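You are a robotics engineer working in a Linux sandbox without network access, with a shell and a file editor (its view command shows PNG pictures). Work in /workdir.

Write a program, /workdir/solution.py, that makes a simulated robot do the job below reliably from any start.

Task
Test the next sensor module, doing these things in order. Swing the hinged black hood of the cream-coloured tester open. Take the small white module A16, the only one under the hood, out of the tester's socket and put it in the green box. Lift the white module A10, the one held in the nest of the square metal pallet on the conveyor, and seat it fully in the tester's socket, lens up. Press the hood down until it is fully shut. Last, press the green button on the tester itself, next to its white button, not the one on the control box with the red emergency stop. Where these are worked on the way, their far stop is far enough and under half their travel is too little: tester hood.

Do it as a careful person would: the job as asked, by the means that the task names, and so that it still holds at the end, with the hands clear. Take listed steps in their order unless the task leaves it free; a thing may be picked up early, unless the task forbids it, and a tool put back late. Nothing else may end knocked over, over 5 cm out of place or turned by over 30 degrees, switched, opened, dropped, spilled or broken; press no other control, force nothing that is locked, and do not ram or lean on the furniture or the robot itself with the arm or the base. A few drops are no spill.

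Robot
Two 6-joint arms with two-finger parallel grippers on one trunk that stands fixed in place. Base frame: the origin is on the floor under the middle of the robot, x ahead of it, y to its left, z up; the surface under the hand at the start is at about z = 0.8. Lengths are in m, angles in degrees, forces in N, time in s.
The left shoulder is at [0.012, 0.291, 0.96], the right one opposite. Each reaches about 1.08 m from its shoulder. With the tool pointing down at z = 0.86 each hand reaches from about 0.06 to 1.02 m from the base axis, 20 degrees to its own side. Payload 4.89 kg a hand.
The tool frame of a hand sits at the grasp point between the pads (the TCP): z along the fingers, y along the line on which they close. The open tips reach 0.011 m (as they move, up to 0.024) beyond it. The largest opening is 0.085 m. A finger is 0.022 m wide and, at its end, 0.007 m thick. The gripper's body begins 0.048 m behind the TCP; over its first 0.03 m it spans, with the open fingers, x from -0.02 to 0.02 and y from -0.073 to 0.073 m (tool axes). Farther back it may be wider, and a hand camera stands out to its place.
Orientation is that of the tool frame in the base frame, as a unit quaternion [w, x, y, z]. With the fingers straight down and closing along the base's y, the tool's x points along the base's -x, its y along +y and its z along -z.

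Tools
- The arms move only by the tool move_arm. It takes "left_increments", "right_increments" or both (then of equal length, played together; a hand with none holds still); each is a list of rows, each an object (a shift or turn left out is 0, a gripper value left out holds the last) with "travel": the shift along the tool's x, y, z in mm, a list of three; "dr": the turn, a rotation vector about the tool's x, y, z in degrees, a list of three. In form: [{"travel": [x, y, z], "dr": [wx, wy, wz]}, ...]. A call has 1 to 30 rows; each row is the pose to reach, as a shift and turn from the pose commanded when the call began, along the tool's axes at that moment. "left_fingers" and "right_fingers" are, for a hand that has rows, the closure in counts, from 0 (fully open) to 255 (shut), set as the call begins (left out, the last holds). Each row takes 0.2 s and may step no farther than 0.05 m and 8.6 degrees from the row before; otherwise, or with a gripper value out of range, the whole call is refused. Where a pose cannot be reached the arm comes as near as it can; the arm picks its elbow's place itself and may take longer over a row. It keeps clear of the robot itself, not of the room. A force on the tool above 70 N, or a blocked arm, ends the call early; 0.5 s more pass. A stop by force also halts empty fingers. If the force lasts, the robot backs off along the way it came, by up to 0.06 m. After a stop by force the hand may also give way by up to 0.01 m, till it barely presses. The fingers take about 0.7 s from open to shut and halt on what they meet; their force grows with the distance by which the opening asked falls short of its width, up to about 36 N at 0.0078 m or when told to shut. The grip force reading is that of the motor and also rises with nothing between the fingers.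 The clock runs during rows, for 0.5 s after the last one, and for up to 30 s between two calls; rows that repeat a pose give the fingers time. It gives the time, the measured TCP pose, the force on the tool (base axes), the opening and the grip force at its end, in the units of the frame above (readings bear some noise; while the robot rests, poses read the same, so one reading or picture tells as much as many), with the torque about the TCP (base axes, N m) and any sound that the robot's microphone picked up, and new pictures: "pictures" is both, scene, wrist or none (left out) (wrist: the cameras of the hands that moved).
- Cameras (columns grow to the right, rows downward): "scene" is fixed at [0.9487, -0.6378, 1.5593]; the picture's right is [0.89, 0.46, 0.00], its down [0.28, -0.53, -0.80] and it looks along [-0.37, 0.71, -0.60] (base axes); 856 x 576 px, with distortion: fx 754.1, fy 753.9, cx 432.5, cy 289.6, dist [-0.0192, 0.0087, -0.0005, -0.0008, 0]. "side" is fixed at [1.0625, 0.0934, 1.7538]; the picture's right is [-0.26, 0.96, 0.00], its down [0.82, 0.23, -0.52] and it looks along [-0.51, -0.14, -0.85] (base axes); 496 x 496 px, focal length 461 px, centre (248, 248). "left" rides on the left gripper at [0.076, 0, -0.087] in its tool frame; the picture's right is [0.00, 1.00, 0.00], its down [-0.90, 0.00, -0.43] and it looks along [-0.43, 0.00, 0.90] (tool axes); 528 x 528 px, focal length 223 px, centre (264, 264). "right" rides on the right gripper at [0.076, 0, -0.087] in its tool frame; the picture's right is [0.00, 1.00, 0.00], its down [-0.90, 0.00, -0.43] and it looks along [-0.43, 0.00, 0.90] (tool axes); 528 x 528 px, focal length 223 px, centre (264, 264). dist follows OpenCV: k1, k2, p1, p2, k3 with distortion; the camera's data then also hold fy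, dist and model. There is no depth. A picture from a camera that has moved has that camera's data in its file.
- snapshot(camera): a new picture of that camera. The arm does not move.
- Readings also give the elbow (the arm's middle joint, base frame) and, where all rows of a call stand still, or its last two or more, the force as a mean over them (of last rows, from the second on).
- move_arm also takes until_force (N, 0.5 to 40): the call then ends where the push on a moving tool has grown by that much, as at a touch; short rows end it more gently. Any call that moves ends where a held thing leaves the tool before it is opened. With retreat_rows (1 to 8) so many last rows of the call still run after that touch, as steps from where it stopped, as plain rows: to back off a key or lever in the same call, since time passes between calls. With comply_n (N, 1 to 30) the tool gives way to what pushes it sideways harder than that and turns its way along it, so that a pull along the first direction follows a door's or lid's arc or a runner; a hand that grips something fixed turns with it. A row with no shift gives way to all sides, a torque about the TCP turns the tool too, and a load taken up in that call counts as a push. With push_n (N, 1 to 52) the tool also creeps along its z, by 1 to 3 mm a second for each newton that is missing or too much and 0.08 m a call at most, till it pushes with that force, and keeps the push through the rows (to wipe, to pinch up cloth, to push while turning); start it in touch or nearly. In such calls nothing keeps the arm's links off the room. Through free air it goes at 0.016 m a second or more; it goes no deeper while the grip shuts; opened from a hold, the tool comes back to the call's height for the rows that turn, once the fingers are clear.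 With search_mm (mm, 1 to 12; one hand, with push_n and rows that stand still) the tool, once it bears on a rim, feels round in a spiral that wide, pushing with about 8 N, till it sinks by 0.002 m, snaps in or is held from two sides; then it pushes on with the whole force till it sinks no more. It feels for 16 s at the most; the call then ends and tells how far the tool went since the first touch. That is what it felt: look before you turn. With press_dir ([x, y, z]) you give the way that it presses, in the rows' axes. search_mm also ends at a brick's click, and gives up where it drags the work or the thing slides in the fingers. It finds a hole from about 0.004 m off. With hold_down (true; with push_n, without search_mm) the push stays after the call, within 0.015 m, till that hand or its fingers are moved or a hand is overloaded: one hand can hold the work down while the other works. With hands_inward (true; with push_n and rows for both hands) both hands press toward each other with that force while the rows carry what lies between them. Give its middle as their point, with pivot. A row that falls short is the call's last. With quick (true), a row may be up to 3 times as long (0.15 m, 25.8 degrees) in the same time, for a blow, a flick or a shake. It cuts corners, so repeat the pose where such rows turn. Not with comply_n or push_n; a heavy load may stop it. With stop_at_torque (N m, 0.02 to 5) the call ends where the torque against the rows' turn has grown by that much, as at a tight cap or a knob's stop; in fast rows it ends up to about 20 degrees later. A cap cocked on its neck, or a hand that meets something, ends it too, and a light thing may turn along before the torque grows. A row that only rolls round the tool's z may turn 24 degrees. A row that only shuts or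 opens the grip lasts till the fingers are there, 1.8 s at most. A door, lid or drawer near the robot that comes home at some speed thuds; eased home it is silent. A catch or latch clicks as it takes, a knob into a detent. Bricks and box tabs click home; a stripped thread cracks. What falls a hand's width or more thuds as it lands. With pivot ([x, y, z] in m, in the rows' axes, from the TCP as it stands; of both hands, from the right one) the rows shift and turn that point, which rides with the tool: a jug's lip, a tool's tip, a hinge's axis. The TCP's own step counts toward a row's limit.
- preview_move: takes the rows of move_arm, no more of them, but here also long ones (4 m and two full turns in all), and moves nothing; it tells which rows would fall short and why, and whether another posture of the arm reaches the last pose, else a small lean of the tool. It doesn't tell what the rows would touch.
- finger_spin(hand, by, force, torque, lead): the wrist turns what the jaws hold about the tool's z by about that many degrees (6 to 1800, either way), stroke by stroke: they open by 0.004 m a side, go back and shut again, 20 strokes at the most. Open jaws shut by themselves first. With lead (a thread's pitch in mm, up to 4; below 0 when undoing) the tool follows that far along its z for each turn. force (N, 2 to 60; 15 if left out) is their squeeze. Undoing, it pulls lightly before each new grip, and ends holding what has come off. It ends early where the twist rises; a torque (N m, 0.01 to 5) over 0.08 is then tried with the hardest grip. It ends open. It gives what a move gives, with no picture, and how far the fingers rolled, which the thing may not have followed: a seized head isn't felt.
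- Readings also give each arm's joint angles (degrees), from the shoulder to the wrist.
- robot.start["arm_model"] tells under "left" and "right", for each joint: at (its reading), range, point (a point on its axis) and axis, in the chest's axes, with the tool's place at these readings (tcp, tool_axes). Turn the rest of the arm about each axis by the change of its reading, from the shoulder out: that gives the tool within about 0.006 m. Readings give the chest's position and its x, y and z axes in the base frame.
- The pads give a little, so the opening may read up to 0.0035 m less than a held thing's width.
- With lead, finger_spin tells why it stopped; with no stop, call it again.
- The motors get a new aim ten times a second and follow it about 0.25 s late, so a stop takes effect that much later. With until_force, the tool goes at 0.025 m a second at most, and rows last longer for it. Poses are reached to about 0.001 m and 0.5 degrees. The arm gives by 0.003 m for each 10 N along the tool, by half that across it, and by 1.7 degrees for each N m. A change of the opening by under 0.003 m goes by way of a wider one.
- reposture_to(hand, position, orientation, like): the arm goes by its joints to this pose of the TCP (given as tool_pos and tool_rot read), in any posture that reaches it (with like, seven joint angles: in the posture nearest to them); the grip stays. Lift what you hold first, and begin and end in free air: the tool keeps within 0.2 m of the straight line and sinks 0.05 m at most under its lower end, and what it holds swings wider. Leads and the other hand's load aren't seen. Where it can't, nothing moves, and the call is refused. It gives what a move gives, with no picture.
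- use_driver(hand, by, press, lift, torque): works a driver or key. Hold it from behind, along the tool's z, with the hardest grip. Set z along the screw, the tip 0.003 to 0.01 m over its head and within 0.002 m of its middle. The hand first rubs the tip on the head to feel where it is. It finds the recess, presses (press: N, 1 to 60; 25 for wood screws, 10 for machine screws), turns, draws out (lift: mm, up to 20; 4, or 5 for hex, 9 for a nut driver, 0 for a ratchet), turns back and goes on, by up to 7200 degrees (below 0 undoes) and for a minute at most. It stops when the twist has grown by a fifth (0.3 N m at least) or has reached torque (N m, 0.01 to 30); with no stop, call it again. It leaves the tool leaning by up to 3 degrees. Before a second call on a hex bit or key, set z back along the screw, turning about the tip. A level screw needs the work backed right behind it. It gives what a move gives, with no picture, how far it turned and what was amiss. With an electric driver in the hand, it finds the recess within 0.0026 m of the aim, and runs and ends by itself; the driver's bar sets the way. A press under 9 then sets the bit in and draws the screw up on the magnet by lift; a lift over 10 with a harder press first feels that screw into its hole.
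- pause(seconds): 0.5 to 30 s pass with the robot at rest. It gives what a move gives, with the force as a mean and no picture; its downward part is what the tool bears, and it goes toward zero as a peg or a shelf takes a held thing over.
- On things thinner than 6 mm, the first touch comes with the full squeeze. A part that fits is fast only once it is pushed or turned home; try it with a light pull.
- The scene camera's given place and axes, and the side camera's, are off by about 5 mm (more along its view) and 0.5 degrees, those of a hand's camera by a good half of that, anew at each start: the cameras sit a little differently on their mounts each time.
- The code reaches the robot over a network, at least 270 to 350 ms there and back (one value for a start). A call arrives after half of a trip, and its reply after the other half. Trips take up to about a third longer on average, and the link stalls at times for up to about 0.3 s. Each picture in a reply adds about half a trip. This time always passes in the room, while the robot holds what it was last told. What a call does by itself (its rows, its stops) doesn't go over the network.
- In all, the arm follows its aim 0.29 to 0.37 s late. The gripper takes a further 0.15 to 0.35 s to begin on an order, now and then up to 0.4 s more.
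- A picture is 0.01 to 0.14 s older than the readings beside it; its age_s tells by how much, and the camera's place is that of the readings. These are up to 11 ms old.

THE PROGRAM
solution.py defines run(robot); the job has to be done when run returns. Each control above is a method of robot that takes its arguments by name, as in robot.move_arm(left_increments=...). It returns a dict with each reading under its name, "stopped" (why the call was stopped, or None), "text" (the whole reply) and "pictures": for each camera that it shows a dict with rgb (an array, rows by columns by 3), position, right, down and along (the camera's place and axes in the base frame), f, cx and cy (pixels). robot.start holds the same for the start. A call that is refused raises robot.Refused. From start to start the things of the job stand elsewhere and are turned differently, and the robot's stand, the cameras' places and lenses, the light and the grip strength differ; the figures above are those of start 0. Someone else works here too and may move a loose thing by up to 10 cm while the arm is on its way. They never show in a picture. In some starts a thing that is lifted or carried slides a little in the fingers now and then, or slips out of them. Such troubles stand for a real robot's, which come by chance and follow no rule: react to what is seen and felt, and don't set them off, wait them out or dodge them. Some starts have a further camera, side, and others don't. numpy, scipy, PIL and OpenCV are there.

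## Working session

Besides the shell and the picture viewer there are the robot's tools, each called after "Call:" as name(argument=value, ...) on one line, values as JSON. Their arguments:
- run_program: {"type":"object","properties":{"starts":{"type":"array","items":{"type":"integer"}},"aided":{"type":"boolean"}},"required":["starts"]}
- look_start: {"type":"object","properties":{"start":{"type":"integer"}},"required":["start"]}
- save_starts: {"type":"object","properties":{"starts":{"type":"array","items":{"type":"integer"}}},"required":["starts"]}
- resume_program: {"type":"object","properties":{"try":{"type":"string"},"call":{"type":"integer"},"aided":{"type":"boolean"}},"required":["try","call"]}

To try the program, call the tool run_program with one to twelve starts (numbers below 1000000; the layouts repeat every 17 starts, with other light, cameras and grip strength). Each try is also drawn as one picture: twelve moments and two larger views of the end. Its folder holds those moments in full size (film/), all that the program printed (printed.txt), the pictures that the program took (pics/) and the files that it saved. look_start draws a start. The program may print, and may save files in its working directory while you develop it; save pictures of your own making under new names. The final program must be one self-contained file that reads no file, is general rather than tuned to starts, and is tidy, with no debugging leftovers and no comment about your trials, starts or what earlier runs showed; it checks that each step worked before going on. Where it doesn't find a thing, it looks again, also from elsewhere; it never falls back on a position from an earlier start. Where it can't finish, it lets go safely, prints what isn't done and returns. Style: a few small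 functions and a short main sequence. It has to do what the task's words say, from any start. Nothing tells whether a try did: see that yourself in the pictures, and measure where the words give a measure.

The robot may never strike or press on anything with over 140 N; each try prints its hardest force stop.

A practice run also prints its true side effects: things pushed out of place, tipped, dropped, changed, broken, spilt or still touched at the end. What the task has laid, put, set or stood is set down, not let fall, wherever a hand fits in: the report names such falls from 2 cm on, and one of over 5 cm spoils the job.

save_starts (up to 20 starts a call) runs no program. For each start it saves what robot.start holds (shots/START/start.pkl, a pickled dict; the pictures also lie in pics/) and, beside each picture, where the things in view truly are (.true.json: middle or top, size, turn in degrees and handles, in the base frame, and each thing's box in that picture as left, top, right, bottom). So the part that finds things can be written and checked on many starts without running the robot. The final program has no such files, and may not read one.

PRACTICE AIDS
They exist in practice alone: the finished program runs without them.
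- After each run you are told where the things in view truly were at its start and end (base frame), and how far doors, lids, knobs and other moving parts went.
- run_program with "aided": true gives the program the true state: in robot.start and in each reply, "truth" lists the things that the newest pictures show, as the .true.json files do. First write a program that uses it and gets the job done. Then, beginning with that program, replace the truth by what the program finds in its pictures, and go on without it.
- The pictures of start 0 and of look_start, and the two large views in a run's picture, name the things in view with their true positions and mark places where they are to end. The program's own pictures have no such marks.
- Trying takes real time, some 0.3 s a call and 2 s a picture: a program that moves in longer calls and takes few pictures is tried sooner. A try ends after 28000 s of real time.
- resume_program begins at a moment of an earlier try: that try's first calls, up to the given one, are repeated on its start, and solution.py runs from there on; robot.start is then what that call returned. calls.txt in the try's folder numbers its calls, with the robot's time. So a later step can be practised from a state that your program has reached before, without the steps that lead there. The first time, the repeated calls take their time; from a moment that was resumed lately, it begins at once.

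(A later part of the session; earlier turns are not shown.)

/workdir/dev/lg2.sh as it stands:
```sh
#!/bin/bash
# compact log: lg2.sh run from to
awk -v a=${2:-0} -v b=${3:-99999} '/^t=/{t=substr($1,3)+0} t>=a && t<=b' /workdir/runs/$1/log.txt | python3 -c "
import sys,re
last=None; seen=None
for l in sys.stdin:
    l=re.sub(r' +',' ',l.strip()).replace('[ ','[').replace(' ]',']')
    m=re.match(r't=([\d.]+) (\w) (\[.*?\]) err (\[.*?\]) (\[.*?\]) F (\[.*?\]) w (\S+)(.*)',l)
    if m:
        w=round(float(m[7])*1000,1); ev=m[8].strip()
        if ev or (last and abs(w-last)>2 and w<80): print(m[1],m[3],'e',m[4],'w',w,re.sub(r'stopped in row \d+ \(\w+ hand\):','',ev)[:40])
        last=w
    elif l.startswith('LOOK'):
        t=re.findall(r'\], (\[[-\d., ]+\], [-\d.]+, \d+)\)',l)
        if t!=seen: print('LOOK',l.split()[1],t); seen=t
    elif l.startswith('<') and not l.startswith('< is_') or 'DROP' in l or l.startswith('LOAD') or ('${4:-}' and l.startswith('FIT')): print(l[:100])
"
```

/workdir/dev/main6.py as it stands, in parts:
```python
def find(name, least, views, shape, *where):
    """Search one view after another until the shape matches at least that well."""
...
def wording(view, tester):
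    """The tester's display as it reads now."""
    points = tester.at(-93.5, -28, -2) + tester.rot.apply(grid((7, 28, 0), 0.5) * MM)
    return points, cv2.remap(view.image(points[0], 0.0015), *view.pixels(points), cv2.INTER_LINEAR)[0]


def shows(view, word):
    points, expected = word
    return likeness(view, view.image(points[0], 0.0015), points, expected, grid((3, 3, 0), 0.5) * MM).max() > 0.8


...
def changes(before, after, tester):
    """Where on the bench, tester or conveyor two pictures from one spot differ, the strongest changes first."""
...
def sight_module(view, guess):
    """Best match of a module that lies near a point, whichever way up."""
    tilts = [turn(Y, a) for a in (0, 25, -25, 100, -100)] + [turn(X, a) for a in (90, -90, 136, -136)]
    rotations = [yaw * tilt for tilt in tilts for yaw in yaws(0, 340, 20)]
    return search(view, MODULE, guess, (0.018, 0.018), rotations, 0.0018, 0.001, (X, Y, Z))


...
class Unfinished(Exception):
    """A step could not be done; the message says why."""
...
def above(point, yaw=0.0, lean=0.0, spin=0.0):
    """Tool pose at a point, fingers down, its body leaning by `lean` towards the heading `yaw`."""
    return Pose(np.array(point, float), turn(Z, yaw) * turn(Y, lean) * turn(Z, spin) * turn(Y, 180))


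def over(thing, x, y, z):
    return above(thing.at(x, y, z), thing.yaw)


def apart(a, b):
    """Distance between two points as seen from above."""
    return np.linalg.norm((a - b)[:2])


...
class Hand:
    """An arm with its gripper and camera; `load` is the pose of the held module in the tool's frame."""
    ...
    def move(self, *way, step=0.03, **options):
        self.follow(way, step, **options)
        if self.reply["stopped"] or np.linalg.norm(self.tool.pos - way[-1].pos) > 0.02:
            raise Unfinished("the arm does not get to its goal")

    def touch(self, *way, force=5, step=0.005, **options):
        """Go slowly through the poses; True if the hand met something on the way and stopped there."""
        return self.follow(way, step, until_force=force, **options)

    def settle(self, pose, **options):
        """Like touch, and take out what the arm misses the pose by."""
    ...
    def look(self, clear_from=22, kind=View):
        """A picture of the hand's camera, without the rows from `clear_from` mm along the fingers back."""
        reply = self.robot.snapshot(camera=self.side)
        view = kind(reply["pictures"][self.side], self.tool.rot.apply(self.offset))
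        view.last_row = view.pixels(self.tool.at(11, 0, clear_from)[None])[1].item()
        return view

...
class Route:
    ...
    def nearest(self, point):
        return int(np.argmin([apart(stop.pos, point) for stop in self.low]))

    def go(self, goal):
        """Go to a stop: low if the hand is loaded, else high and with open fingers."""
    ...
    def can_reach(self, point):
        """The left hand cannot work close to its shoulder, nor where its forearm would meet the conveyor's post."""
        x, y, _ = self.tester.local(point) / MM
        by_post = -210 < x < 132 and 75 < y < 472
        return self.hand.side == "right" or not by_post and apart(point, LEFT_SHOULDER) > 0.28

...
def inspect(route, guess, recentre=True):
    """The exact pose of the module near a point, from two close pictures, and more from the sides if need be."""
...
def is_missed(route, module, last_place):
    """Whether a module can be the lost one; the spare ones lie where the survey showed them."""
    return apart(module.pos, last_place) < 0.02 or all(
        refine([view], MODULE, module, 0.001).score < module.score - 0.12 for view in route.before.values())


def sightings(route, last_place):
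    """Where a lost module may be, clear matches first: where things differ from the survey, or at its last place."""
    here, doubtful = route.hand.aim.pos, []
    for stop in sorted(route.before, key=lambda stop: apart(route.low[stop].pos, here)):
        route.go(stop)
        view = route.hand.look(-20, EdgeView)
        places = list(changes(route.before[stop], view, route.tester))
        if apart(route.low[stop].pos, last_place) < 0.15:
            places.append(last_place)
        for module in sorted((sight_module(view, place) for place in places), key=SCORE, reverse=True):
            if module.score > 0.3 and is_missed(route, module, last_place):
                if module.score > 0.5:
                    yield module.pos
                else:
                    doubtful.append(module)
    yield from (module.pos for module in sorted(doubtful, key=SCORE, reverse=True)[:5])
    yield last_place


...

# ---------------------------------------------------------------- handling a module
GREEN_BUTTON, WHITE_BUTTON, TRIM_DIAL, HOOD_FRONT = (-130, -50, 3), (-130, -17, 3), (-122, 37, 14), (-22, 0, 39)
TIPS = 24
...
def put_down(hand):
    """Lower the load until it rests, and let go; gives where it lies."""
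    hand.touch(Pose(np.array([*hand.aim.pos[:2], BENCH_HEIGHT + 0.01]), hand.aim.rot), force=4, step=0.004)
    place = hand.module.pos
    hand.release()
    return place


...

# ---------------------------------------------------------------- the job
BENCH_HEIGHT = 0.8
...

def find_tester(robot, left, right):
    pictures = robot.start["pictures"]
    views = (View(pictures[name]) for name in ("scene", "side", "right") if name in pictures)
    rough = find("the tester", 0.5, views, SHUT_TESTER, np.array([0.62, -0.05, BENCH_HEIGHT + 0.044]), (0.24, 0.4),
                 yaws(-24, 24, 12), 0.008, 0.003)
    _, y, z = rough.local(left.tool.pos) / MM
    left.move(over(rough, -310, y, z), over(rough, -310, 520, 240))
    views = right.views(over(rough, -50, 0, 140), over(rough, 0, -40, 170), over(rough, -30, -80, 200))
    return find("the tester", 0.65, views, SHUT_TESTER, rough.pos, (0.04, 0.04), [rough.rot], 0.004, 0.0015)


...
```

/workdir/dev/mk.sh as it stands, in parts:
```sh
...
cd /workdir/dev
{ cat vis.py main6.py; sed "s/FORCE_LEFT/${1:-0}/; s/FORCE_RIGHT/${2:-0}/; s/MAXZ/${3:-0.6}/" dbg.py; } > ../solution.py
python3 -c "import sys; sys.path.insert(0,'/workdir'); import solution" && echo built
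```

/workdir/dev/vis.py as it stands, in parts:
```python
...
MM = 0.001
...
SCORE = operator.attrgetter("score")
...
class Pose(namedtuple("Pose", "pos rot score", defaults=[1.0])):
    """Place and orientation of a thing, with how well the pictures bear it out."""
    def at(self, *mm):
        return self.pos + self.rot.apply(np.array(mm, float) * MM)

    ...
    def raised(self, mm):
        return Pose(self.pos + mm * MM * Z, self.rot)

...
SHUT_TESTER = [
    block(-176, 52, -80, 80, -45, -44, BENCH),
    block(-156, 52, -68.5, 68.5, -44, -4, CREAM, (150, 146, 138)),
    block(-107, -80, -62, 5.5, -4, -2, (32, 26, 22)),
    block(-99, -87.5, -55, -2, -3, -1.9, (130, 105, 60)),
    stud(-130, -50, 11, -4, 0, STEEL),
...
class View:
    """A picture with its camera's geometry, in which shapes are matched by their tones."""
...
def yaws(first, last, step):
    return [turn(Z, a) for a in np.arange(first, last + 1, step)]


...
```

```bash
cd /workdir/dev; ./lg2.sh 018_start27 500 720 1 | cut -c1-120 | head -60; echo;  ./lg2.sh 018_start40 225 430 1 | cut -c1-120 | head -50
```

```text
LOOK 45 ['[0.338, 0.466, 0.814], 0.0, 0']
FIT ['MODULE'] [0.3356 0.4656 0.8213] yaw 92.0 tilt 0 score 0.62 from [0.335 0.466 0.821]
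FIT ['MODULE'] [0.3331 0.4655 0.8213] yaw 91.0 tilt 6 score 0.59 from [0.335 0.466 0.821]
< inspect [0.3392 0.4654 0.8124] yaw 91.2 tilt 3.3 head 91 score 0.59
518.2 [0.3388 0.4653 0.8554] e [0. 1. 0.3] w 46.5 
528.0 [0.339 0.4664 0.8251] e [0. -0.1 0.1] w 34.6 
< close_on True
LOOK 46 ['[0.339, 0.465, 0.814], 1.0, 0']
LOAD [0. -1. -0.] [0.2 -0. 12.8]
< pick None
534.4 [0.3446 0.4657 0.879] e [-1. -0.2 0.5] w 0.2  the held thing left the tool
< carry_to_tester raised Lost('the fingers have lost their hold')
LOOK 47 ['[0.341, 0.465, 0.814], -52.0, 0']
FIT ['MODULE'] [0.341 0.465 0.812] yaw 38.1 tilt 7 score 0.61 from [0.345 0.466 0.812]
FIT ['MODULE'] [0.341 0.4649 0.8124] yaw 38.1 tilt 6 score 0.61 from [0.339 0.465 0.812]
LOOK 48 ['[0.414, 0.498, 0.814], -57.0, 0']
FIT ['MODULE'] [0.3179 0.4483 0.812] yaw -45.9 tilt 99 score 0.16 from [0.341 0.465 0.812]
FIT ['MODULE'] [0.3598 0.4891 0.812] yaw 30.5 tilt 104 score 0.17 from [0.341 0.465 0.812]
LOOK 51 ['[0.393, 0.061, 0.815], -90.0, 90', '[0.414, 0.498, 0.814], -57.0, 0']
FIT ['MODULE'] [0.3344 0.4645 0.812] yaw 21.9 tilt 34 score 0.15 from [0.341 0.465 0.812]
FIT ['MODULE'] [0.3272 0.4653 0.812] yaw 99.6 tilt 115 score 0.18 from [0.341 0.465 0.812]
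LOOK 52 ['[0.414, 0.498, 0.814], -57.0, 0']
FIT ['MODULE'] [0.3373 0.4452 0.812] yaw 35.2 tilt 76 score 0.17 from [0.341 0.465 0.812]
FIT ['MODULE'] [0.3313 0.4546 0.812] yaw 41.3 tilt 84 score 0.17 from [0.341 0.465 0.812]
< inspect raised Lost('the module is not to be seen')
FIT ['MODULE'] [0.3202 0.454 0.8124] yaw -66.2 tilt 99 score 0.15 from [0.341 0.465 0.812]
FIT ['MODULE'] [0.3265 0.4617 0.8124] yaw 101.6 tilt 83 score 0.10 from [0.341 0.465 0.812]
LOOK 57 ['[0.393, 0.061, 0.815], -90.0, 90', '[0.414, 0.498, 0.814], -57.0, 0']
FIT ['MODULE'] [0.346 0.4657 0.8124] yaw 3.9 tilt 86 score 0.16 from [0.341 0.465 0.812]
FIT ['MODULE'] [0.3395 0.4451 0.8124] yaw 31.1 tilt 15 score 0.15 from [0.341 0.465 0.812]
LOOK 58 ['[0.414, 0.498, 0.814], -57.0, 0']
FIT ['MODULE'] [0.333 0.4534 0.8124] yaw 89.2 tilt 93 score 0.15 from [0.341 0.465 0.812]
FIT ['MODULE'] [0.3335 0.4519 0.8124] yaw -159.4 tilt 75 score 0.18 from [0.341 0.465 0.812]
< inspect raised Lost('the module is not to be seen')
LOOK 60 ['[0.393, 0.061, 0.815], -90.0, 90', '[0.414, 0.498, 0.814], -57.0, 0']
FIT ['MODULE'] [0.4147 0.4983 0.812] yaw 34.9 tilt 2 score 0.52 from [0.42 0.5 0.812]
FIT ['MODULE'] [0.3961 0.4784 0.812] yaw -140.5 tilt 110 score 0.28 from [0.41 0.465 0.812]
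FIT ['MODULE'] [0.3901 0.4669 0.812] yaw 111.2 tilt 135 score 0.29 from [0.385 0.491 0.812]
LOOK 61 ['[0.414, 0.498, 0.814], -57.0, 0']
FIT ['MODULE'] [0.4145 0.4978 0.812] yaw 34.4 tilt 4 score 0.64 from [0.415 0.498 0.812]
FIT ['MODULE'] [0.415 0.4977 0.812] yaw 34.4 tilt 4 score 0.60 from [0.415 0.498 0.812]
< inspect [0.4139 0.4979 0.8134] yaw 34.0 tilt 2.1 head 34 score 0.58
< recover [0.4139 0.4979 0.8134] yaw 34.0 tilt 2.1 head 34 score 0.58

235.5 [0.8881 0.2671 0.9749] e [-0.1 0. 0.9] w 33.8 
< close_on True
LOOK 26 ['[0.889, 0.267, 0.963], -90.0, 0']
LOAD [-1. 0. -0.] [-2. 0. 13.8]
< pick None
FORCED DROP [0.592 0.414 0.901]
244.6 [0.4962 0.4144 0.887] e [1.5 2.4 0.3] w 59.4 
247.4 [0.4962 0.4144 0.887] e [1.7 2.4 0.3] w 0.2 
< carry_to_tester raised Lost('forced')
LOOK 27 ['[0.592, 0.42, 0.82], -90.0, 11']
FIT ['MODULE'] [0.5755 0.4187 0.812] yaw -0.0 tilt 124 score 0.40 from [0.582 0.419 0.812]
FIT ['MODULE'] [0.2462 0.1893 0.812] yaw 179.8 tilt 107 score 0.29 from [0.232 0.174 0.812]
FIT ['MODULE'] [0.5924 0.4193 0.812] yaw 0.4 tilt 15 score 0.63 from [0.592 0.419 0.812]
FIT ['MODULE'] [0.5882 0.3868 0.812] yaw -82.4 tilt 90 score 0.24 from [0.597 0.384 0.812]
FIT ['MODULE'] [0.5958 0.466 0.812] yaw -4.7 tilt 98 score 0.27 from [0.592 0.454 0.812]
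LOOK 29 ['[0.588, 0.389, 0.819], -99.0, 0']
FIT ['MODULE'] [0.6027 0.4146 0.812] yaw 0.5 tilt 102 score 0.32 from [0.592 0.419 0.812]
FIT ['MODULE'] [0.6023 0.4205 0.812] yaw -26.5 tilt 86 score 0.29 from [0.592 0.419 0.812]
FIT ['MODULE'] [0.6066 0.4107 0.812] yaw -173.9 tilt 119 score 0.22 from [0.592 0.419 0.812]
FIT ['MODULE'] [0.6057 0.414 0.812] yaw -108.4 tilt 19 score 0.23 from [0.592 0.419 0.812]
FIT ['MODULE'] [0.5886 0.412 0.812] yaw 172.0 tilt 109 score 0.36 from [0.592 0.419 0.812]
FIT ['MODULE'] [0.5883 0.4125 0.812] yaw 135.2 tilt 95 score 0.39 from [0.592 0.419 0.812]
< inspect raised Lost('the module is not to be seen')
LOOK 35 ['[0.349, -0.094, 0.813], -90.0, 112', '[0.588, 0.389, 0.819], -99.0, 0']
LOOK 36 ['[0.588, 0.389, 0.819], -99.0, 0']
FIT ['MODULE'] [0.8937 0.2923 0.956] yaw -179.6 tilt 90 score 0.35 from [0.897 0.274 0.956]
FIT ['MODULE'] [0.6159 0.3636 0.812] yaw 3.2 tilt 12 score 0.26 from [0.612 0.379 0.812]
FIT ['MODULE'] [0.8932 0.069 0.956] yaw -171.6 tilt 28 score 0.25 from [0.907 0.064 0.956]
FIT ['MODULE'] [0.8962 0.0534 0.956] yaw -9.3 tilt 115 score 0.36 from [0.912 0.024 0.956]
FIT ['MODULE'] [0.8874 0.2693 0.962] yaw 0.4 tilt 82 score 0.35 from [0.891 0.268 0.962]
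LOOK 37 ['[0.349, -0.094, 0.813], -90.0, 112']
FIT ['MODULE'] [0.5932 0.3968 0.812] yaw -8.1 tilt 2 score 0.45 from [0.582 0.384 0.812]
FIT ['MODULE'] [0.5931 0.3967 0.812] yaw -9.2 tilt 3 score 0.45 from [0.607 0.409 0.812]
FIT ['MODULE'] [0.5808 0.334 0.812] yaw 136.1 tilt 96 score 0.32 from [0.577 0.349 0.812]
FIT ['MODULE'] [0.2421 -0.0059 0.812] yaw -158.0 tilt 139 score 0.45 from [0.232 0.009 0.812]
FIT ['MODULE'] [0.4239 -0.2861 0.812] yaw -93.3 tilt 81 score 0.12 from [0.422 -0.306 0.812]
LOOK 39 ['[0.588, 0.389, 0.819], -99.0, 0']
FIT ['MODULE'] [0.5907 0.3888 0.812] yaw -9.4 tilt 3 score 0.60 from [0.593 0.397 0.812]
FIT ['MODULE'] [0.5926 0.3888 0.812] yaw -9.5 tilt 2 score 0.57 from [0.593 0.397 0.812]
< inspect [0.588 0.3891 0.8186] yaw -9.9 tilt 3.1 head -10 score 0.58
< recover [0.588 0.3891 0.8186] yaw -9.9 tilt 3.1 head -10 score 0.58
```

```bash
cd /workdir/dev; ls /workdir/runs/018_start26; grep -A12 "^> press" /workdir/runs/018_start26/log.txt | tail -30 | cut -c1-200; grep -rl "test button slides" /workdir/runs --include=*.txt | head
```

```text
calls.txt
film
film.png
log.txt
look00.pkl
look01.pkl
look02.pkl
look03.pkl
look04.pkl
look05.pkl
look06.pkl
look07.pkl
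look08.pkl
look09.pkl
look10.pkl
look11.pkl
look12.pkl
look13.pkl
look14.pkl
look15.pkl
look16.pkl
look17.pkl
look18.pkl
look19.pkl
look20.pkl
look21.pkl
look22.pkl
look23.pkl
look24.pkl
look25.pkl
look26.pkl
look27.pkl
look28.pkl
look29.pkl
look30.pkl
look31.pkl
look32.pkl
look33.pkl
look34.pkl
look35.pkl
look36.pkl
look37.pkl
look38.pkl
look39.pkl
look40.pkl
look41.pkl
pics
printed.txt
solution.py
> press
t=413.5 r [ 0.5997 -0.0555  0.928 ] err [-0.4 -1.   0.4] [-0.1  0.   0. ] F [0.1, 0.2, -0.9] w 0.0  
t=415.5 r [ 0.5997 -0.0555  0.918 ] err [-0.7 -0.9  0.4] [-0.1  0.   0. ] F [-0.7, 0.2, 0.8] w 0.0  
t=417.1 r [ 0.5997 -0.0555  0.918 ] err [ 0.1 -0.2 -0.5] [-0.1  0.   0. ] F [0.7, 0.5, 0.0] w 0.0  
t=420.2 r [ 0.5997 -0.0555  0.898 ] err [0.  0.  8.4] [-0.1  0.   0. ] F [0.6, 0.6, 0.7] w 0.0  stopped in row 11 (right hand): TOUCH
t=422.5 r [ 0.5617 -0.0555  0.964 ] err [-0.6  0.3 -0.4] [-0.1  0.   0. ] F [0.0, 0.2, 0.2] w 0.0  
  LOOK 40 [([-60.9, -0.6, 105.6], [0.622, -0.056, 0.858], -90.0, 0)] [([0.345, 0.027, 0.817], -68.0)]
< press 
shows 0.96
> press
t=425.5 r [ 0.4916 -0.1055  0.892 ] err [ 0.2  0.5 -1.2] [-0.1  0.1  0. ] F [-0.3, -0.8, -0.4] w 0.0  
t=427.5 r [ 0.4916 -0.1055  0.882 ] err [0.3 0.6 0.2] [-0.1  0.   0. ] F [0.2, -0.1, 0.4] w 0.0  
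t=430.8 r [ 0.4916 -0.1055  0.862 ] err [ 0.4 -0.9  6.5] [-0.1  0.   0. ] F [-0.7, 1.2, 3.0] w 0.0 click stopped in row 12 (right hand): TOUCH
t=433.6 r [ 0.5617 -0.0555  0.964 ] err [ 0.5  0.6 -1. ] [-0.1  0.1  0. ] F [-0.2, -0.2, -0.3] w 0.0  
  LOOK 41 [([-60.0, -0.9, 104.9], [0.622, -0.056, 0.858], -90.0, 0)] [([0.345, 0.027, 0.817], -68.0)]
< press 
shows 0.32
t=438.1 r [ 0.5015 -0.3355  1.044 ] err [ 0.6  0.2 -0.5] [-0.1  0.   0. ] F [0.8, 0.7, -0.4] w 0.0  
```

```bash
cd /workdir/dev; python3 - <<'EOF'
s=open('main6.py').read()
def rep(a,b):
    global s
    assert s.count(a)==1,(s.count(a),a)
    s=s.replace(a,b)
a=s.index('def sightings('); b=s.index('# ---------------------------------------------------------------- handling a module')
s=s[:a]+'''def candidates(route, stop, last_place):
    """What may be the lost module, as seen from a stop: where things differ from the survey, or at its last place."""
    route.go(stop)
    view = route.hand.look(-20, EdgeView)
    places = list(changes(route.before[stop], view, route.tester))
    if apart(route.low[stop].pos, last_place) < 0.15:
        places.append(last_place)
    modules = sorted((sight_module(view, place) for place in places), key=SCORE, reverse=True)
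    return [module for module in modules if module.score > 0.3 and is_missed(route, module, last_place)]


def sightings(route, last_place):
    """Where a lost module may be: the clear matches of two rounds of the stops, then the doubtful ones."""
    here, doubtful = route.hand.aim.pos, {}
    for stop in 2 * sorted(route.before, key=lambda stop: apart(route.low[stop].pos, here)):
        modules = candidates(route, stop, last_place)
        doubtful[stop] = [module for module in modules if module.score <= 0.5]
        yield from (module.pos for module in modules if module.score > 0.5)
    yield from (module.pos for module in sorted(sum(doubtful.values(), []), key=SCORE, reverse=True)[:6])
    yield last_place


def recover(route, last_place):
    """Find the module that the hand has lost."""
    hand, tried = route.hand, []
    if hand.load and hand.opening > 0.005:
        with contextlib.suppress(Lost):
            last_place = put_down(hand)
    hand.load = None
    for place in sightings(route, last_place):
        if route.can_reach(place) and all(apart(place, other) > 0.01 for other in tried):
            tried.append(place)
            route.go(route.nearest(place))
            with contextlib.suppress(Lost):
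                module = inspect(route, place)
                if is_missed(route, module, last_place):
                    return module
    raise Unfinished("the module is lost, or lies where the arm cannot get at it")


'''+s[b:]
open('main6.py','w').write(s)
EOF
{ cat vis.py main6.py; cat <<'EOF'

def press(hand, tester, spot, force):
    def corner(height):
        tool = above(tester.at(*spot) + height * MM * Z, tester.yaw, -10, 45)
        return Pose(tool.at(-11, -7, -TIPS) if (tool.at(11, 7, 0)[2] < tool.at(11, -7, 0)[2] and tool.at(11, 7, 0)[2] < tool.at(-11, 7, 0)[2]) else CORN(tool), tool.rot)
    hand.move(corner(75), corner(21), width=0)
    hand.settle(corner(11))
    hand.touch(corner(-9), force=force, step=0.002)
    print(hand.reply["text"][:900])
    hand.move(corner(75), over(tester, -60, 0, 120))
    return hand.look()

def CORN(tool):
    c = min(((x, y) for x in (-11, 11) for y in (-7, 7)), key=lambda c: tool.at(*c, 0)[2])
    print("corner", c)
    return tool.at(-c[0], -c[1], -TIPS)

def run(robot):
    left, right = Hand(robot, "left"), Hand(robot, "right")
    tester = find_tester(robot, left, right)
    ready = wording(right.look(), tester)
    print(shows(press(right, tester, GREEN_BUTTON, 12), ready))
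EOF
} > ../solution.py
```

```text
(no output)
```

Call:
run_program(starts=[1,2], aided=true)

```text
start 1: the program ran to its end; ended at 23 s after 9 calls; force stops 0; side effects: none; picture: runs/019_start1/film.png
truly, at the start (base frame, m): tester hood middle [0.618, -0.055, 0.868], turned to -0.0 degrees (shut 0.0, open 105.0); green pass box middle [0.295, -0.025, 0.817], turned -168.0 degrees; sensor module middle [0.839, 0.318, 0.963], turned -90.0 degrees; tester socket top [0.622, -0.055, 0.844], turned -90.0 degrees; test button middle [0.492, -0.105, 0.843], slid to -0.0 (shut 0.0, open 0.003); nest switch middle [0.545, -0.2, 0.861], turned to 0.0 degrees (shut 0.0, open 90.0); return button middle [0.494, -0.202, 0.855], slid to -0.0 (shut 0.0, open 0.003); emergency stop button middle [0.51, -0.322, 0.881], slid to 0.0 (shut 0.0, open 0.007); feed button middle [0.494, -0.255, 0.855], slid to -0.0 (shut 0.0, open 0.003); main switch middle [0.6, -0.322, 0.862], turned to 90.0 degrees (shut 0.0, open 90.0); store button middle [0.492, -0.072, 0.843], slid to -0.0 (shut 0.0, open 0.003); sensor module middle [0.517, 0.181, 0.819], turned -89.0 degrees; trim dial middle [0.5, -0.018, 0.849], turned to 0.0 degrees (shut -90.0, open 90.0); sensor module middle [0.518, 0.127, 0.819], turned -89.0 degrees; sensor module middle [0.571, 0.183, 0.819], turned -89.0 degrees; sensor module middle [0.519, 0.073, 0.819], turned -89.0 degrees
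truly, at the end (base frame, m): tester hood middle [0.618, -0.055, 0.868], turned to -0.0 degrees (shut 0.0, open 105.0); green pass box middle [0.295, -0.025, 0.817], turned -168.0 degrees; sensor module middle [0.839, 0.318, 0.963], turned -90.0 degrees; tester socket top [0.622, -0.055, 0.844], turned -90.0 degrees; test button middle [0.492, -0.105, 0.843], slid to -0.0 (shut 0.0, open 0.003); trim dial middle [0.5, -0.018, 0.849], turned to 0.0 degrees (shut -90.0, open 90.0); store button middle [0.492, -0.072, 0.843], slid to -0.0 (shut 0.0, open 0.003); nest switch middle [0.545, -0.2, 0.861], turned to 0.0 degrees (shut 0.0, open 90.0); return button middle [0.494, -0.202, 0.855], slid to -0.0 (shut 0.0, open 0.003); sensor module middle [0.519, 0.073, 0.819], turned -89.0 degrees; feed button middle [0.494, -0.255, 0.855], slid to -0.0 (shut 0.0, open 0.003); sensor module middle [0.518, 0.127, 0.819], turned -89.0 degrees; black module tray middle [0.545, 0.128, 0.807], turned -89.0 degrees; sensor module middle [0.571, 0.183, 0.819], turned -89.0 degrees; sensor module middle [0.517, 0.181, 0.819], turned -89.0 degrees; emergency stop button middle [0.51, -0.322, 0.881], slid to 0.0 (shut 0.0, open 0.007)
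truly, parts that move: tester hood turns from 0 (shut) to 105 (open) degrees: -0 at the start, -0 to -0 on the way, -0 at the end; test button slides from 0 (shut) to 3 (open) mm: -0 at the start, -0 to 3 on the way, -0 at the end; nest switch turns from 0 (shut) to 90 (open) degrees: 0 at the start, 0 to 0 on the way, 0 at the end; return button slides from 0 (shut) to 3 (open) mm: -0 at the start, -0 to -0 on the way, -0 at the end; emergency stop button slides from 0 (shut) to 7 (open) mm: 0 at the start, 0 to 0 on the way, 0 at the end; feed button slides from 0 (shut) to 3 (open) mm: -0 at the start, -0 to -0 on the way, -0 at the end; main switch turns from 0 (shut) to 90 (open) degrees: 90 at the start, 90 to 90 on the way, 90 at the end; store button slides from 0 (shut) to 3 (open) mm: -0 at the start, -0 to -0 on the way, -0 at the end
clock: 19.3
left_tool_pos: [0.3142, 0.469, 1.0834]
left_tool_rot: [0.0, 0.0, 1.0, 0.0]
left_ft_force: [0.6, -0.5, -0.3]
left_mean force: [0.19, 0.14, 0.35]
left_torque: [0.01, -0.01, -0.02]
left_opening: 0.0852
left_finger_force: 0.0
left_joint angles: [-42.1, -39.2, 0.0, 123.9, 84.7, 90.0, -42.1]
left_elbow: [-0.1339, 0.235, 1.2896]
right_tool_pos: [0.5017, -0.1028, 0.8687]
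right_tool_rot: [0.082, -0.385, 0.919, -0.036]
right_ft_force: [0.3, -3.4, 10.4]
right_mean force: [0.25, -2.85, 11.21]
right_torque: [-0.14, 0.02, -0.02]
right_opening: 0.0003
right_finger_force: 28.7
right_joint angles: [23.4, 16.0, 0.0, 119.2, 144.6, 94.2, -22.4]
right_elbow: [0.1648, -0.3646, 1.3687]
right joints allow a turn about the tool's z of: [190.0, -150.0]
chest position: [-0.0003, -0.0002, 0.9599]
chest axes: [[1.0, 0.0, 0.0002], [0.0, 1.0, 0.0], [-0.0002, 0.0, 1.0]]
heard: click
False

start 2: the program ran to its end; ended at 26 s after 9 calls; force stops 0; side effects: none; picture: runs/019_start2/film.png
truly, at the start (base frame, m): tester hood middle [0.618, -0.055, 0.868], turned to -0.0 degrees (shut 0.0, open 105.0); green pass box middle [0.234, 0.016, 0.817], turned -20.0 degrees; sensor module middle [0.839, 0.318, 0.963], turned -90.0 degrees; tester socket top [0.622, -0.055, 0.844], turned -90.0 degrees; test button middle [0.492, -0.105, 0.843], slid to -0.0 (shut 0.0, open 0.003); main switch middle [0.6, -0.322, 0.862], turned to 90.0 degrees (shut 0.0, open 90.0); emergency stop button middle [0.51, -0.322, 0.881], slid to 0.0 (shut 0.0, open 0.007); feed button middle [0.494, -0.255, 0.855], slid to -0.0 (shut 0.0, open 0.003); nest switch middle [0.545, -0.2, 0.861], turned to 0.0 degrees (shut 0.0, open 90.0); return button middle [0.494, -0.202, 0.855], slid to -0.0 (shut 0.0, open 0.003); sensor module middle [0.517, 0.181, 0.819], turned -88.0 degrees; red reject box middle [0.534, -0.525, 0.817], turned -93.0 degrees; sensor module middle [0.518, 0.127, 0.819], turned -88.0 degrees; sensor module middle [0.571, 0.183, 0.819], turned -88.0 degrees; sensor module middle [0.519, 0.073, 0.819], turned -88.0 degrees; trim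 dial middle [0.5, -0.018, 0.849], turned to 0.0 degrees (shut -90.0, open 90.0)
truly, at the end (base frame, m): tester hood middle [0.618, -0.055, 0.868], turned to -0.0 degrees (shut 0.0, open 105.0); green pass box middle [0.234, 0.016, 0.817], turned -20.0 degrees; sensor module middle [0.839, 0.318, 0.963], turned -90.0 degrees; tester socket top [0.622, -0.055, 0.844], turned -90.0 degrees; test button middle [0.492, -0.105, 0.843], slid to -0.0 (shut 0.0, open 0.003); trim dial middle [0.5, -0.018, 0.849], turned to 0.0 degrees (shut -90.0, open 90.0); store button middle [0.492, -0.072, 0.843], slid to -0.0 (shut 0.0, open 0.003); nest switch middle [0.545, -0.2, 0.861], turned to 0.0 degrees (shut 0.0, open 90.0); return button middle [0.494, -0.202, 0.855], slid to -0.0 (shut 0.0, open 0.003); sensor module middle [0.519, 0.073, 0.819], turned -88.0 degrees; feed button middle [0.494, -0.255, 0.855], slid to -0.0 (shut 0.0, open 0.003); sensor module middle [0.518, 0.127, 0.819], turned -88.0 degrees; black module tray middle [0.545, 0.128, 0.807], turned -88.0 degrees; sensor module middle [0.571, 0.183, 0.819], turned -88.0 degrees; sensor module middle [0.517, 0.181, 0.819], turned -88.0 degrees; emergency stop button middle [0.51, -0.322, 0.881], slid to 0.0 (shut 0.0, open 0.007)
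truly, parts that move: tester hood turns from 0 (shut) to 105 (open) degrees: -0 at the start, -0 to -0 on the way, -0 at the end; test button slides from 0 (shut) to 3 (open) mm: -0 at the start, -0 to 3 on the way, -0 at the end; main switch turns from 0 (shut) to 90 (open) degrees: 90 at the start, 90 to 90 on the way, 90 at the end; emergency stop button slides from 0 (shut) to 7 (open) mm: 0 at the start, 0 to 0 on the way, 0 at the end; feed button slides from 0 (shut) to 3 (open) mm: -0 at the start, -0 to -0 on the way, -0 at the end; nest switch turns from 0 (shut) to 90 (open) degrees: 0 at the start, 0 to 0 on the way, 0 at the end; return button slides from 0 (shut) to 3 (open) mm: -0 at the start, -0 to -0 on the way, -0 at the end; trim dial turns from -90 (shut) to 90 (open) degrees: 0 at the start, 0 to 0 on the way, 0 at the end
clock: 21.4
left_tool_pos: [0.3203, 0.4745, 1.0844]
left_tool_rot: [0.0, 0.0, 1.0, 0.0]
left_ft_force: [0.8, 0.0, -0.4]
left_mean force: [-0.06, -0.09, 0.0]
left_torque: [-0.01, -0.04, 0.02]
left_opening: 0.0851
left_finger_force: 0.0
left_joint angles: [-42.0, -37.9, 0.0, 123.3, 85.5, 90.0, -42.0]
left_elbow: [-0.1312, 0.241, 1.2984]
right_tool_pos: [0.5011, -0.1029, 0.8686]
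right_tool_rot: [0.08, -0.382, 0.92, -0.033]
right_ft_force: [0.7, 0.4, 11.7]
right_mean force: [0.76, -0.27, 11.15]
right_torque: [-0.07, 0.07, 0.02]
right_opening: 0.0
right_finger_force: 20.3
right_joint angles: [23.2, 15.9, 0.0, 119.2, 144.3, 94.0, -22.1]
right_elbow: [0.1638, -0.3689, 1.3704]
right joints allow a turn about the tool's z of: [190.0, -150.0]
chest position: [0.0001, 0.0, 0.9599]
chest axes: [[1.0, 0.0, 0.0002], [0.0, 1.0, 0.0], [-0.0002, 0.0, 1.0]]
heard: click
False
```

```bash
cd /workdir/dev; python3 - <<'EOF'
s=open('main6.py').read()
def rep(a,b):
    global s
    assert s.count(a)==1,(s.count(a),a)
    s=s.replace(a,b)
a=s.index('def press('); b=s.index('# ---------------------------------------------------------------- the job')
s=s[:a]+'''def press(hand, tester, spot, force):
    """Press on a spot of the tester with a corner of the shut fingers; gives a picture from above."""
    tool = above(tester.at(*spot), tester.yaw, -10, 45)
    contact = Pose(tool.at(-11, -7, -TIPS), tool.rot)
    hand.move(contact.raised(70), contact.raised(21), width=0)
    hand.settle(contact.raised(11))
    hand.touch(contact.raised(-14), force=force, step=0.002)
    hand.move(contact.raised(70), over(tester, -60, 0, 120))
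    return hand.look()


'''+s[b:]
rep('''    pictures = robot.start["pictures"]
    views = (View(pictures[name]) for name in ("scene", "side", "right") if name in pictures)
    rough = find("the tester", 0.5, views, SHUT_TESTER, np.array([0.62, -0.05, BENCH_HEIGHT + 0.044]), (0.24, 0.4),
                 yaws(-24, 24, 12), 0.008, 0.003)
''','''    """The tester's pose, roughly from afar and then closely; the left hand makes room for that."""
    ahead = np.array([0.62, -0.05, BENCH_HEIGHT + 0.044])
    views = itertools.chain(fixed_views(robot), right.views(*(above((0.6, y, 1.15)) for y in (-0.3, -0.15))))
    rough = find("the tester", 0.5, views, SHUT_TESTER, ahead, (0.24, 0.4), yaws(-24, 24, 12), 0.008, 0.003)
''')
rep('''def find_tester(''','''def fixed_views(robot):
    pictures = robot.start["pictures"]
    return (View(pictures[name]) for name in ("scene", "side") if name in pictures)


def find_tester(''')
rep('''    pictures = robot.start["pictures"]
    views = itertools.chain((View(pictures[name]) for name in ("scene", "side") if name in pictures),
                            hand.views(over(tester, 220, 440, 215)))
''','''    """The pose of the module in the pallet's nest."""
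    views = itertools.chain(fixed_views(robot), hand.views(over(tester, 220, 440, 215)))
''')
open('main6.py','w').write(s)
EOF
cat vis.py main6.py | awk 'length>120{print NR": "length": "$0}'; for d in /workdir/runs/018*; do echo -n "$(basename $d): "; awk '/^< seat/{f=1;n=0} f&&/LOOK/{n++} f&&/^< inspect/{print n" views "$0; f=0}' $d/log.txt | tr '\n' ';'; echo; done; grep -h "FIT \['SHUT" /workdir/runs/01[2-8]*/log.txt | awk '{for(i=1;i<=NF;i++) if($i=="score") print $(i+1), $(i+2), $(i+3), $(i+4), $(i+5)}' | awk '{print ($0 ~ /0.62 -0.05/ ? "rough":"fine"), $1}' | sort | uniq -c | tr '\n' ';'
```

```text
160: 124:     return np.dstack([u / np.sqrt(power), v / np.sqrt(power), ((u * u - v * v) / power).sum(2), (2 * u * v / power).sum(2)])
246: 131:             scores = np.mean([[likeness(view, image, pose.pos + (t * pose.rot).apply(arms), expected, moves * step) for t in turns]
292: 129:         a, b = (cv2.remap(light, *view.pixels(np.array([tool.at(*p) for p in edge]), -tool.rot.apply(offsets)), cv2.INTER_LINEAR)
330: 122:     corners = after.eye + np.array([(0.05, -0.15, -0.28), (0.05, 0.15, -0.28), (0.25, 0.15, -0.28), (0.25, -0.15, -0.28)])
018_start26: 2 views < inspect [ 0.623  -0.0564  0.8567] yaw -0.4 tilt 4.1 head -0 score 0.55;
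018_start27: 4 views < inspect [ 0.621  -0.0544  0.8588] yaw -0.0 tilt 5.7 head -0 score 0.49;
018_start33: 2 views < inspect [ 0.6219 -0.0552  0.8572] yaw -1.1 tilt 3.6 head -1 score 0.55;
018_start34: 
018_start36: 2 views < inspect [ 0.6212 -0.0548  0.8593] yaw -2.4 tilt 8.8 head -2 score 0.57;2 views < inspect [ 0.6224 -0.0555  0.8595] yaw -1.7 tilt 9.7 head -2 score 0.57;2 views < inspect [ 0.6221 -0.0564  0.8594] yaw -0.7 tilt 8.1 head -1 score 0.56;2 views < inspect [ 0.6228 -0.0533  0.8571] yaw -0.0 tilt 3.6 head -0 score 0.58;
018_start38: 2 views < inspect [ 0.6728 -0.105   0.8569] yaw -0.0 tilt 1.0 head -0 score 0.63;
018_start39: 2 views < inspect [ 0.672  -0.0064  0.8569] yaw -0.6 tilt 2.8 head -1 score 0.57;
018_start40: 2 views < inspect [ 0.673  -0.1048  0.8581] yaw -0.5 tilt 4.6 head -0 score 0.55;
      2 fine 0.86;     21 fine 0.87;      9 fine 0.88;      1 rough 0.62;      2 rough 0.68;      1 rough 0.71;      1 rough 0.72;      1 rough 0.73;      1 rough 0.76;      1 rough 0.77;      8 rough 0.78;      7 rough 0.79;      5 rough 0.80;      4 rough 0.81;
```

```bash
cd /workdir/dev; ./lg2.sh 018_start36 640 940 | cut -c1-130 | grep -v "^< \(close\|pick\|carry\)" | head -70;  for d in /workdir/runs/01[2-4]*; do awk '/^< seat/{f=1;n=0} f&&/LOOK/{n++;l=$0} f&&/^< inspect/{match(l,/0.85[0-9]\], -?[0-9.]+, [0-9]+/); print substr(l,RSTART,RLENGTH), $0; f=0}' $d/log.txt; done | cut -c1-120
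```

```text
LOOK 55 ['[0.235, 0.016, 0.818], -90.0, 0', '[0.566, -0.054, 0.879], -91.0, 0']
LOAD [0. 0. 1.] [1.1 -0. 12.5]
651.3 [0.6237 -0.0549 0.8635] e [0.6 0.9 12.] w 33.9  TOUCH
LOOK 56 ['[0.235, 0.016, 0.818], -90.0, 0', '[0.624, -0.054, 0.862], -91.0, 0']
LOAD [0. 0. 1.] [1.1 -0. 12.4]
657.0 [0.6257 -0.0549 0.8634] e [0.2 -0.1 12.1] w 33.9  TOUCH
LOOK 57 ['[0.626, -0.055, 0.862], -91.0, 0']
LOAD [0. 0. 1.] [1.1 -0. 12.4]
664.7 [0.6217 -0.0548 0.8634] e [0.5 -1. 8.3] w 33.9  TOUCH
LOOK 58 ['[0.235, 0.016, 0.818], -90.0, 0', '[0.622, -0.056, 0.858], -91.0, 1']
LOAD [0. 0. 1.] [1.1 -0. 12.5]
672.0 [0.6237 -0.0529 0.8635] e [-0.5 -0. 12.] w 33.9  TOUCH
LOOK 59 ['[0.235, 0.016, 0.818], -90.0, 0', '[0.623, -0.053, 0.862], -91.0, 0']
LOAD [0. 0. 1.] [1.1 -0. 12.5]
677.7 [0.6237 -0.0569 0.8635] e [0.1 -0.4 11.8] w 33.9  TOUCH
LOOK 60 ['[0.235, 0.016, 0.818], -90.0, 0', '[0.623, -0.057, 0.862], -91.0, 0']
LOAD [0. 0. 1.] [1.1 -0. 12.5]
680.5 [0.6238 -0.0573 0.8753] e [0.1 0.7 0.] w 43.8 
< seat None
LOOK 61 ['[0.621, -0.055, 0.86], -91.0, 7']
LOOK 62 ['[0.235, 0.016, 0.818], -90.0, 0', '[0.621, -0.055, 0.86], -91.0, 7']
< inspect [0.6212 -0.0548 0.8593] yaw -2.4 tilt 8.8 head -2 score 0.57
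702.3 [0.6211 -0.0559 0.9021] e [-0. 0.2 0.] w 47.2 
708.9 [0.6206 -0.0561 0.8718] e [0.1 0. 0.2] w 35.2 
LOOK 63 ['[0.235, 0.016, 0.818], -90.0, 0', '[0.621, -0.055, 0.86], -92.0, 7']
LOAD [-1. 0. -0.] [-0.8 -0. 12.7]
LOOK 64 ['[0.235, 0.016, 0.818], -90.0, 0', '[0.571, -0.053, 0.882], -91.0, 7']
LOAD [0. 0. 1.] [-0.8 -0. 12.4]
721.8 [0.6218 -0.0548 0.8634] e [-0.1 0.3 8.6] w 35.2  TOUCH
LOOK 65 ['[0.235, 0.016, 0.818], -90.0, 0', '[0.622, -0.054, 0.86], -91.0, 7']
LOAD [0. 0. 1.] [-0.8 -0. 13.1]
729.3 [0.6238 -0.0549 0.8641] e [0.2 -0.4 11.1] w 35.2  TOUCH
LOOK 66 ['[0.235, 0.016, 0.818], -90.0, 0', '[0.624, -0.055, 0.863], -91.0, 7']
LOAD [0. 0. 1.] [-0.8 -0. 13.2]
735.0 [0.6198 -0.0548 0.8642] e [-0.2 -0.1 11.3] w 35.2  TOUCH
LOOK 67 ['[0.235, 0.016, 0.818], -90.0, 0', '[0.62, -0.054, 0.863], -91.0, 7']
LOAD [0. 0. 1.] [-0.8 -0. 12.8]
740.8 [0.6219 -0.0528 0.8638] e [0.7 0.1 12.] w 35.2  TOUCH
LOOK 68 ['[0.235, 0.016, 0.818], -90.0, 0', '[0.623, -0.052, 0.864], -91.0, 6']
LOAD [0. 0. 1.] [-0.8 -0. 12.8]
748.6 [0.6218 -0.0568 0.8638] e [-0.2 0.2 8.5] w 35.2  TOUCH
LOOK 69 ['[0.235, 0.016, 0.818], -90.0, 0', '[0.622, -0.056, 0.86], -91.0, 7']
LOAD [0. 0. 1.] [-0.8 0. 13.]
751.3 [0.6216 -0.0566 0.8723] e [0. 0. 0.] w 45.3 
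< seat None
LOOK 70 ['[0.622, -0.056, 0.86], -91.0, 7']
LOOK 71 ['[0.235, 0.016, 0.818], -90.0, 0', '[0.622, -0.056, 0.86], -91.0, 7']
< inspect [0.6224 -0.0555 0.8595] yaw -1.7 tilt 9.7 head -2 score 0.57
773.4 [0.6224 -0.0568 0.9019] e [0.1 -0.3 -0.3] w 47.3 
778.1 [0.6225 -0.0565 0.8721] e [0. 0. 0.1] w 34.6 
LOOK 72 ['[0.235, 0.016, 0.818], -90.0, 0', '[0.622, -0.056, 0.86], -92.0, 7']
LOAD [-1. 0. -0.] [0.1 0. 12.7]
LOOK 73 ['[0.235, 0.016, 0.818], -90.0, 0', '[0.572, -0.054, 0.882], -91.0, 7']
LOAD [0. 0. 1.] [0.1 0. 12.3]
792.5 [0.6227 -0.0548 0.8633] e [-0.6 0.6 8.8] w 34.6  TOUCH
LOOK 74 ['[0.235, 0.016, 0.818], -90.0, 0', '[0.622, -0.053, 0.86], -91.0, 7']
LOAD [0. 0. 1.] [0.1 0. 12.7]
798.1 [0.6247 -0.0549 0.8637] e [-0.5 0.5 11.9] w 34.6  TOUCH
LOOK 75 ['[0.235, 0.016, 0.818], -90.0, 0', '[0.624, -0.054, 0.863], -91.0, 7']
LOAD [0. 0. 1.] [0.1 -0. 12.4]
804.3 [0.6207 -0.0548 0.8634] e [0.7 -0.1 8.7] w 34.6  TOUCH
LOOK 76 ['[0.235, 0.016, 0.818], -90.0, 0', '[0.621, -0.054, 0.86], -91.0, 7']
LOAD [0. 0. 1.] [0.1 -0. 12.8]
810.3 [0.6227 -0.0528 0.8638] e [0.4 -0.5 8.5] w 34.6  TOUCH
LOOK 77 ['[0.235, 0.016, 0.818], -90.0, 0', '[0.623, -0.053, 0.86], -91.0, 7']
LOAD [0. 0. 1.] [0.1 -0. 12.8]
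816.5 [0.6227 -0.0568 0.8638] e [-0.8 -0.9 8.6] w 34.6  TOUCH
LOOK 78 ['[0.235, 0.016, 0.818], -90.0, 0', '[0.622, -0.057, 0.86], -91.0, 7']
LOAD [0. 0. 1.] [0.1 -0. 12.5]
819.2 [0.6219 -0.0577 0.8724] e [0. 0. 0.] w 44.2 
0.858], -91.0, 0 < inspect [ 0.6233 -0.0537  0.8562] yaw -0.6 tilt 4.1 head -1 score 0.53
0.858], -90.0, 0 < inspect [ 0.622  -0.0539  0.8569] yaw -0.0 tilt 3.5 head -0 score 0.58
0.858], -90.0, 0 < inspect [ 0.623  -0.0064  0.858 ] yaw -0.4 tilt 2.5 head -0 score 0.57
0.858], -90.0, 0 < inspect [ 0.6211 -0.0552  0.857 ] yaw -1.5 tilt 4.7 head -1 score 0.53
0.858], -90.0, 0 < inspect [ 0.6731 -0.1053  0.8561] yaw -0.8 tilt 4.4 head -1 score 0.55
0.858], -90.0, 0 < inspect [ 0.6718 -0.0059  0.8554] yaw -0.9 tilt 2.1 head -1 score 0.56
0.858], -90.0, 0 < inspect [ 0.6734 -0.1042  0.8565] yaw 0.0 tilt 3.2 head 0 score 0.58
0.858], -90.0, 0 < inspect [ 0.6226 -0.0042  0.8577] yaw 0.4 tilt 2.9 head 0 score 0.59
0.858], -90.0, 0 < inspect [ 0.6215 -0.0548  0.8574] yaw 0.0 tilt 3.2 head 0 score 0.58
0.858], -91.0, 0 < inspect [ 0.623  -0.0565  0.8577] yaw -0.5 tilt 3.0 head -0 score 0.57
0.858], -90.0, 0 < inspect [ 0.6231 -0.0552  0.8579] yaw -0.6 tilt 3.5 head -1 score 0.60
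0.858], -91.0, 0 < inspect [ 0.6222 -0.0553  0.8568] yaw 0.9 tilt 1.1 head 1 score 0.59
0.858], -90.0, 0 < inspect [ 0.6223 -0.0065  0.8587] yaw -0.3 tilt 3.7 head -0 score 0.58
0.858], -91.0, 0 < inspect [ 0.6221 -0.0536  0.8578] yaw -1.2 tilt 1.6 head -1 score 0.59
 < inspect [ 0.6219 -0.0073  0.8599] yaw -1.1 tilt 10.6 head -1 score 0.54
 < inspect [ 0.6225 -0.0075  0.8587] yaw -0.2 tilt 10.1 head -0 score 0.54
0.858], -91.0, 0 < inspect [ 0.6229 -0.0053  0.8571] yaw 0.4 tilt 4.3 head 0 score 0.56
```

```bash
cd /workdir/dev; cat > t22.py <<'EOF'
import re,glob,numpy as np
rows=[]
for f in sorted(glob.glob('/workdir/runs/01[0-8]*/log.txt')):
    last=None
    for l in open(f):
        if 'LOOK' in l: last=re.findall(r'\], \[([-\d., ]+)\], ([-\d.]+), (\d+)\)',l) or last
        m=re.match(r'< inspect \[(.*?)\] yaw (\S+) tilt (\S+) head \S+ score (\S+)',l)
        if m and last:
            p=np.array(m[1].split(),float)
            t=min(last,key=lambda t:np.linalg.norm(np.array(t[0].split(','),float)-p)); q=np.array(t[0].split(','),float)
            if np.linalg.norm(q-p)<0.01 and int(t[2])<20: rows.append((int(t[2]),float(m[3]),*(p-q)*1000,q[2],float(m[4])))
r=np.array(rows); np.set_printoptions(suppress=True,precision=1,linewidth=150)
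for name,sel in (('socket',abs(r[:,5]-.858)<.0006),('tester top',abs(r[:,5]-.854)<.0006),('bench',abs(r[:,5]-.814)<.0006),('box',abs(r[:,5]-.818)<.0016)):
    a=r[sel&(r[:,0]==0)]; print(name,len(a),np.sort(a[:,1]),'err',a[:,2:5].mean(0),a[:,2:5].std(0))
print(r[r[:,0]>0][:,:5])
EOF
python3 t22.py
```

```text
socket 29 [1.  1.1 1.2 1.6 2.1 2.5 2.8 2.9 3.  3.  3.2 3.2 3.5 3.5 3.5 3.6 3.6 3.7 3.7 3.7 4.1 4.1 4.2 4.3 4.4 4.6 4.7 5.6 5.7] err [ 0.4  0.1 -0.9] [0.6 0.5 0.8]
tester top 4 [0.9 1.1 1.4 2.3] err [ 0.8  0.  -0.8] [0.4 0.3 1. ]
bench 52 [0.  0.4 0.4 0.8 0.9 0.9 1.  1.2 1.2 1.3 1.5 1.6 1.8 1.8 2.1 2.1 2.2 2.2 2.3 2.3 2.3 2.3 2.3 2.3 2.3 2.4 2.5 2.6 2.6 2.6 2.6 2.7 2.8 2.8 2.8 2.8 2.8
 2.9 2.9 3.2 3.3 3.3 3.4 3.6 3.7 3.7 3.8 4.3 4.5 4.5 6.1 6.1] err [ 0.6 -0.1 -1. ] [0.4 0.5 0.6]
box 27 [0.6 0.8 1.3 1.3 1.8 1.8 2.  2.2 2.4 2.8 2.9 3.  3.1 3.1 3.2 3.3 3.4 3.7 3.7 3.7 3.8 3.8 4.  4.1 4.9 5.7 6. ] err [ 0.4  0.1 -0.8] [0.5 0.5 0.6]
[[ 3.   2.1  0.6 -1.1 -1.6]
 [ 3.   2.2  0.5 -1.3 -1.4]
 [ 6.   7.4  1.   0.2 -0.8]
 [ 7.  10.6 -0.1 -0.3 -0.1]
 [ 7.  10.1  0.5 -0.5 -1.3]
 [ 7.   8.8  0.2  0.2 -0.7]
 [ 7.   9.7  0.4  0.5 -0.5]
 [ 7.   8.1  0.1  0.6 -0.6]]
```

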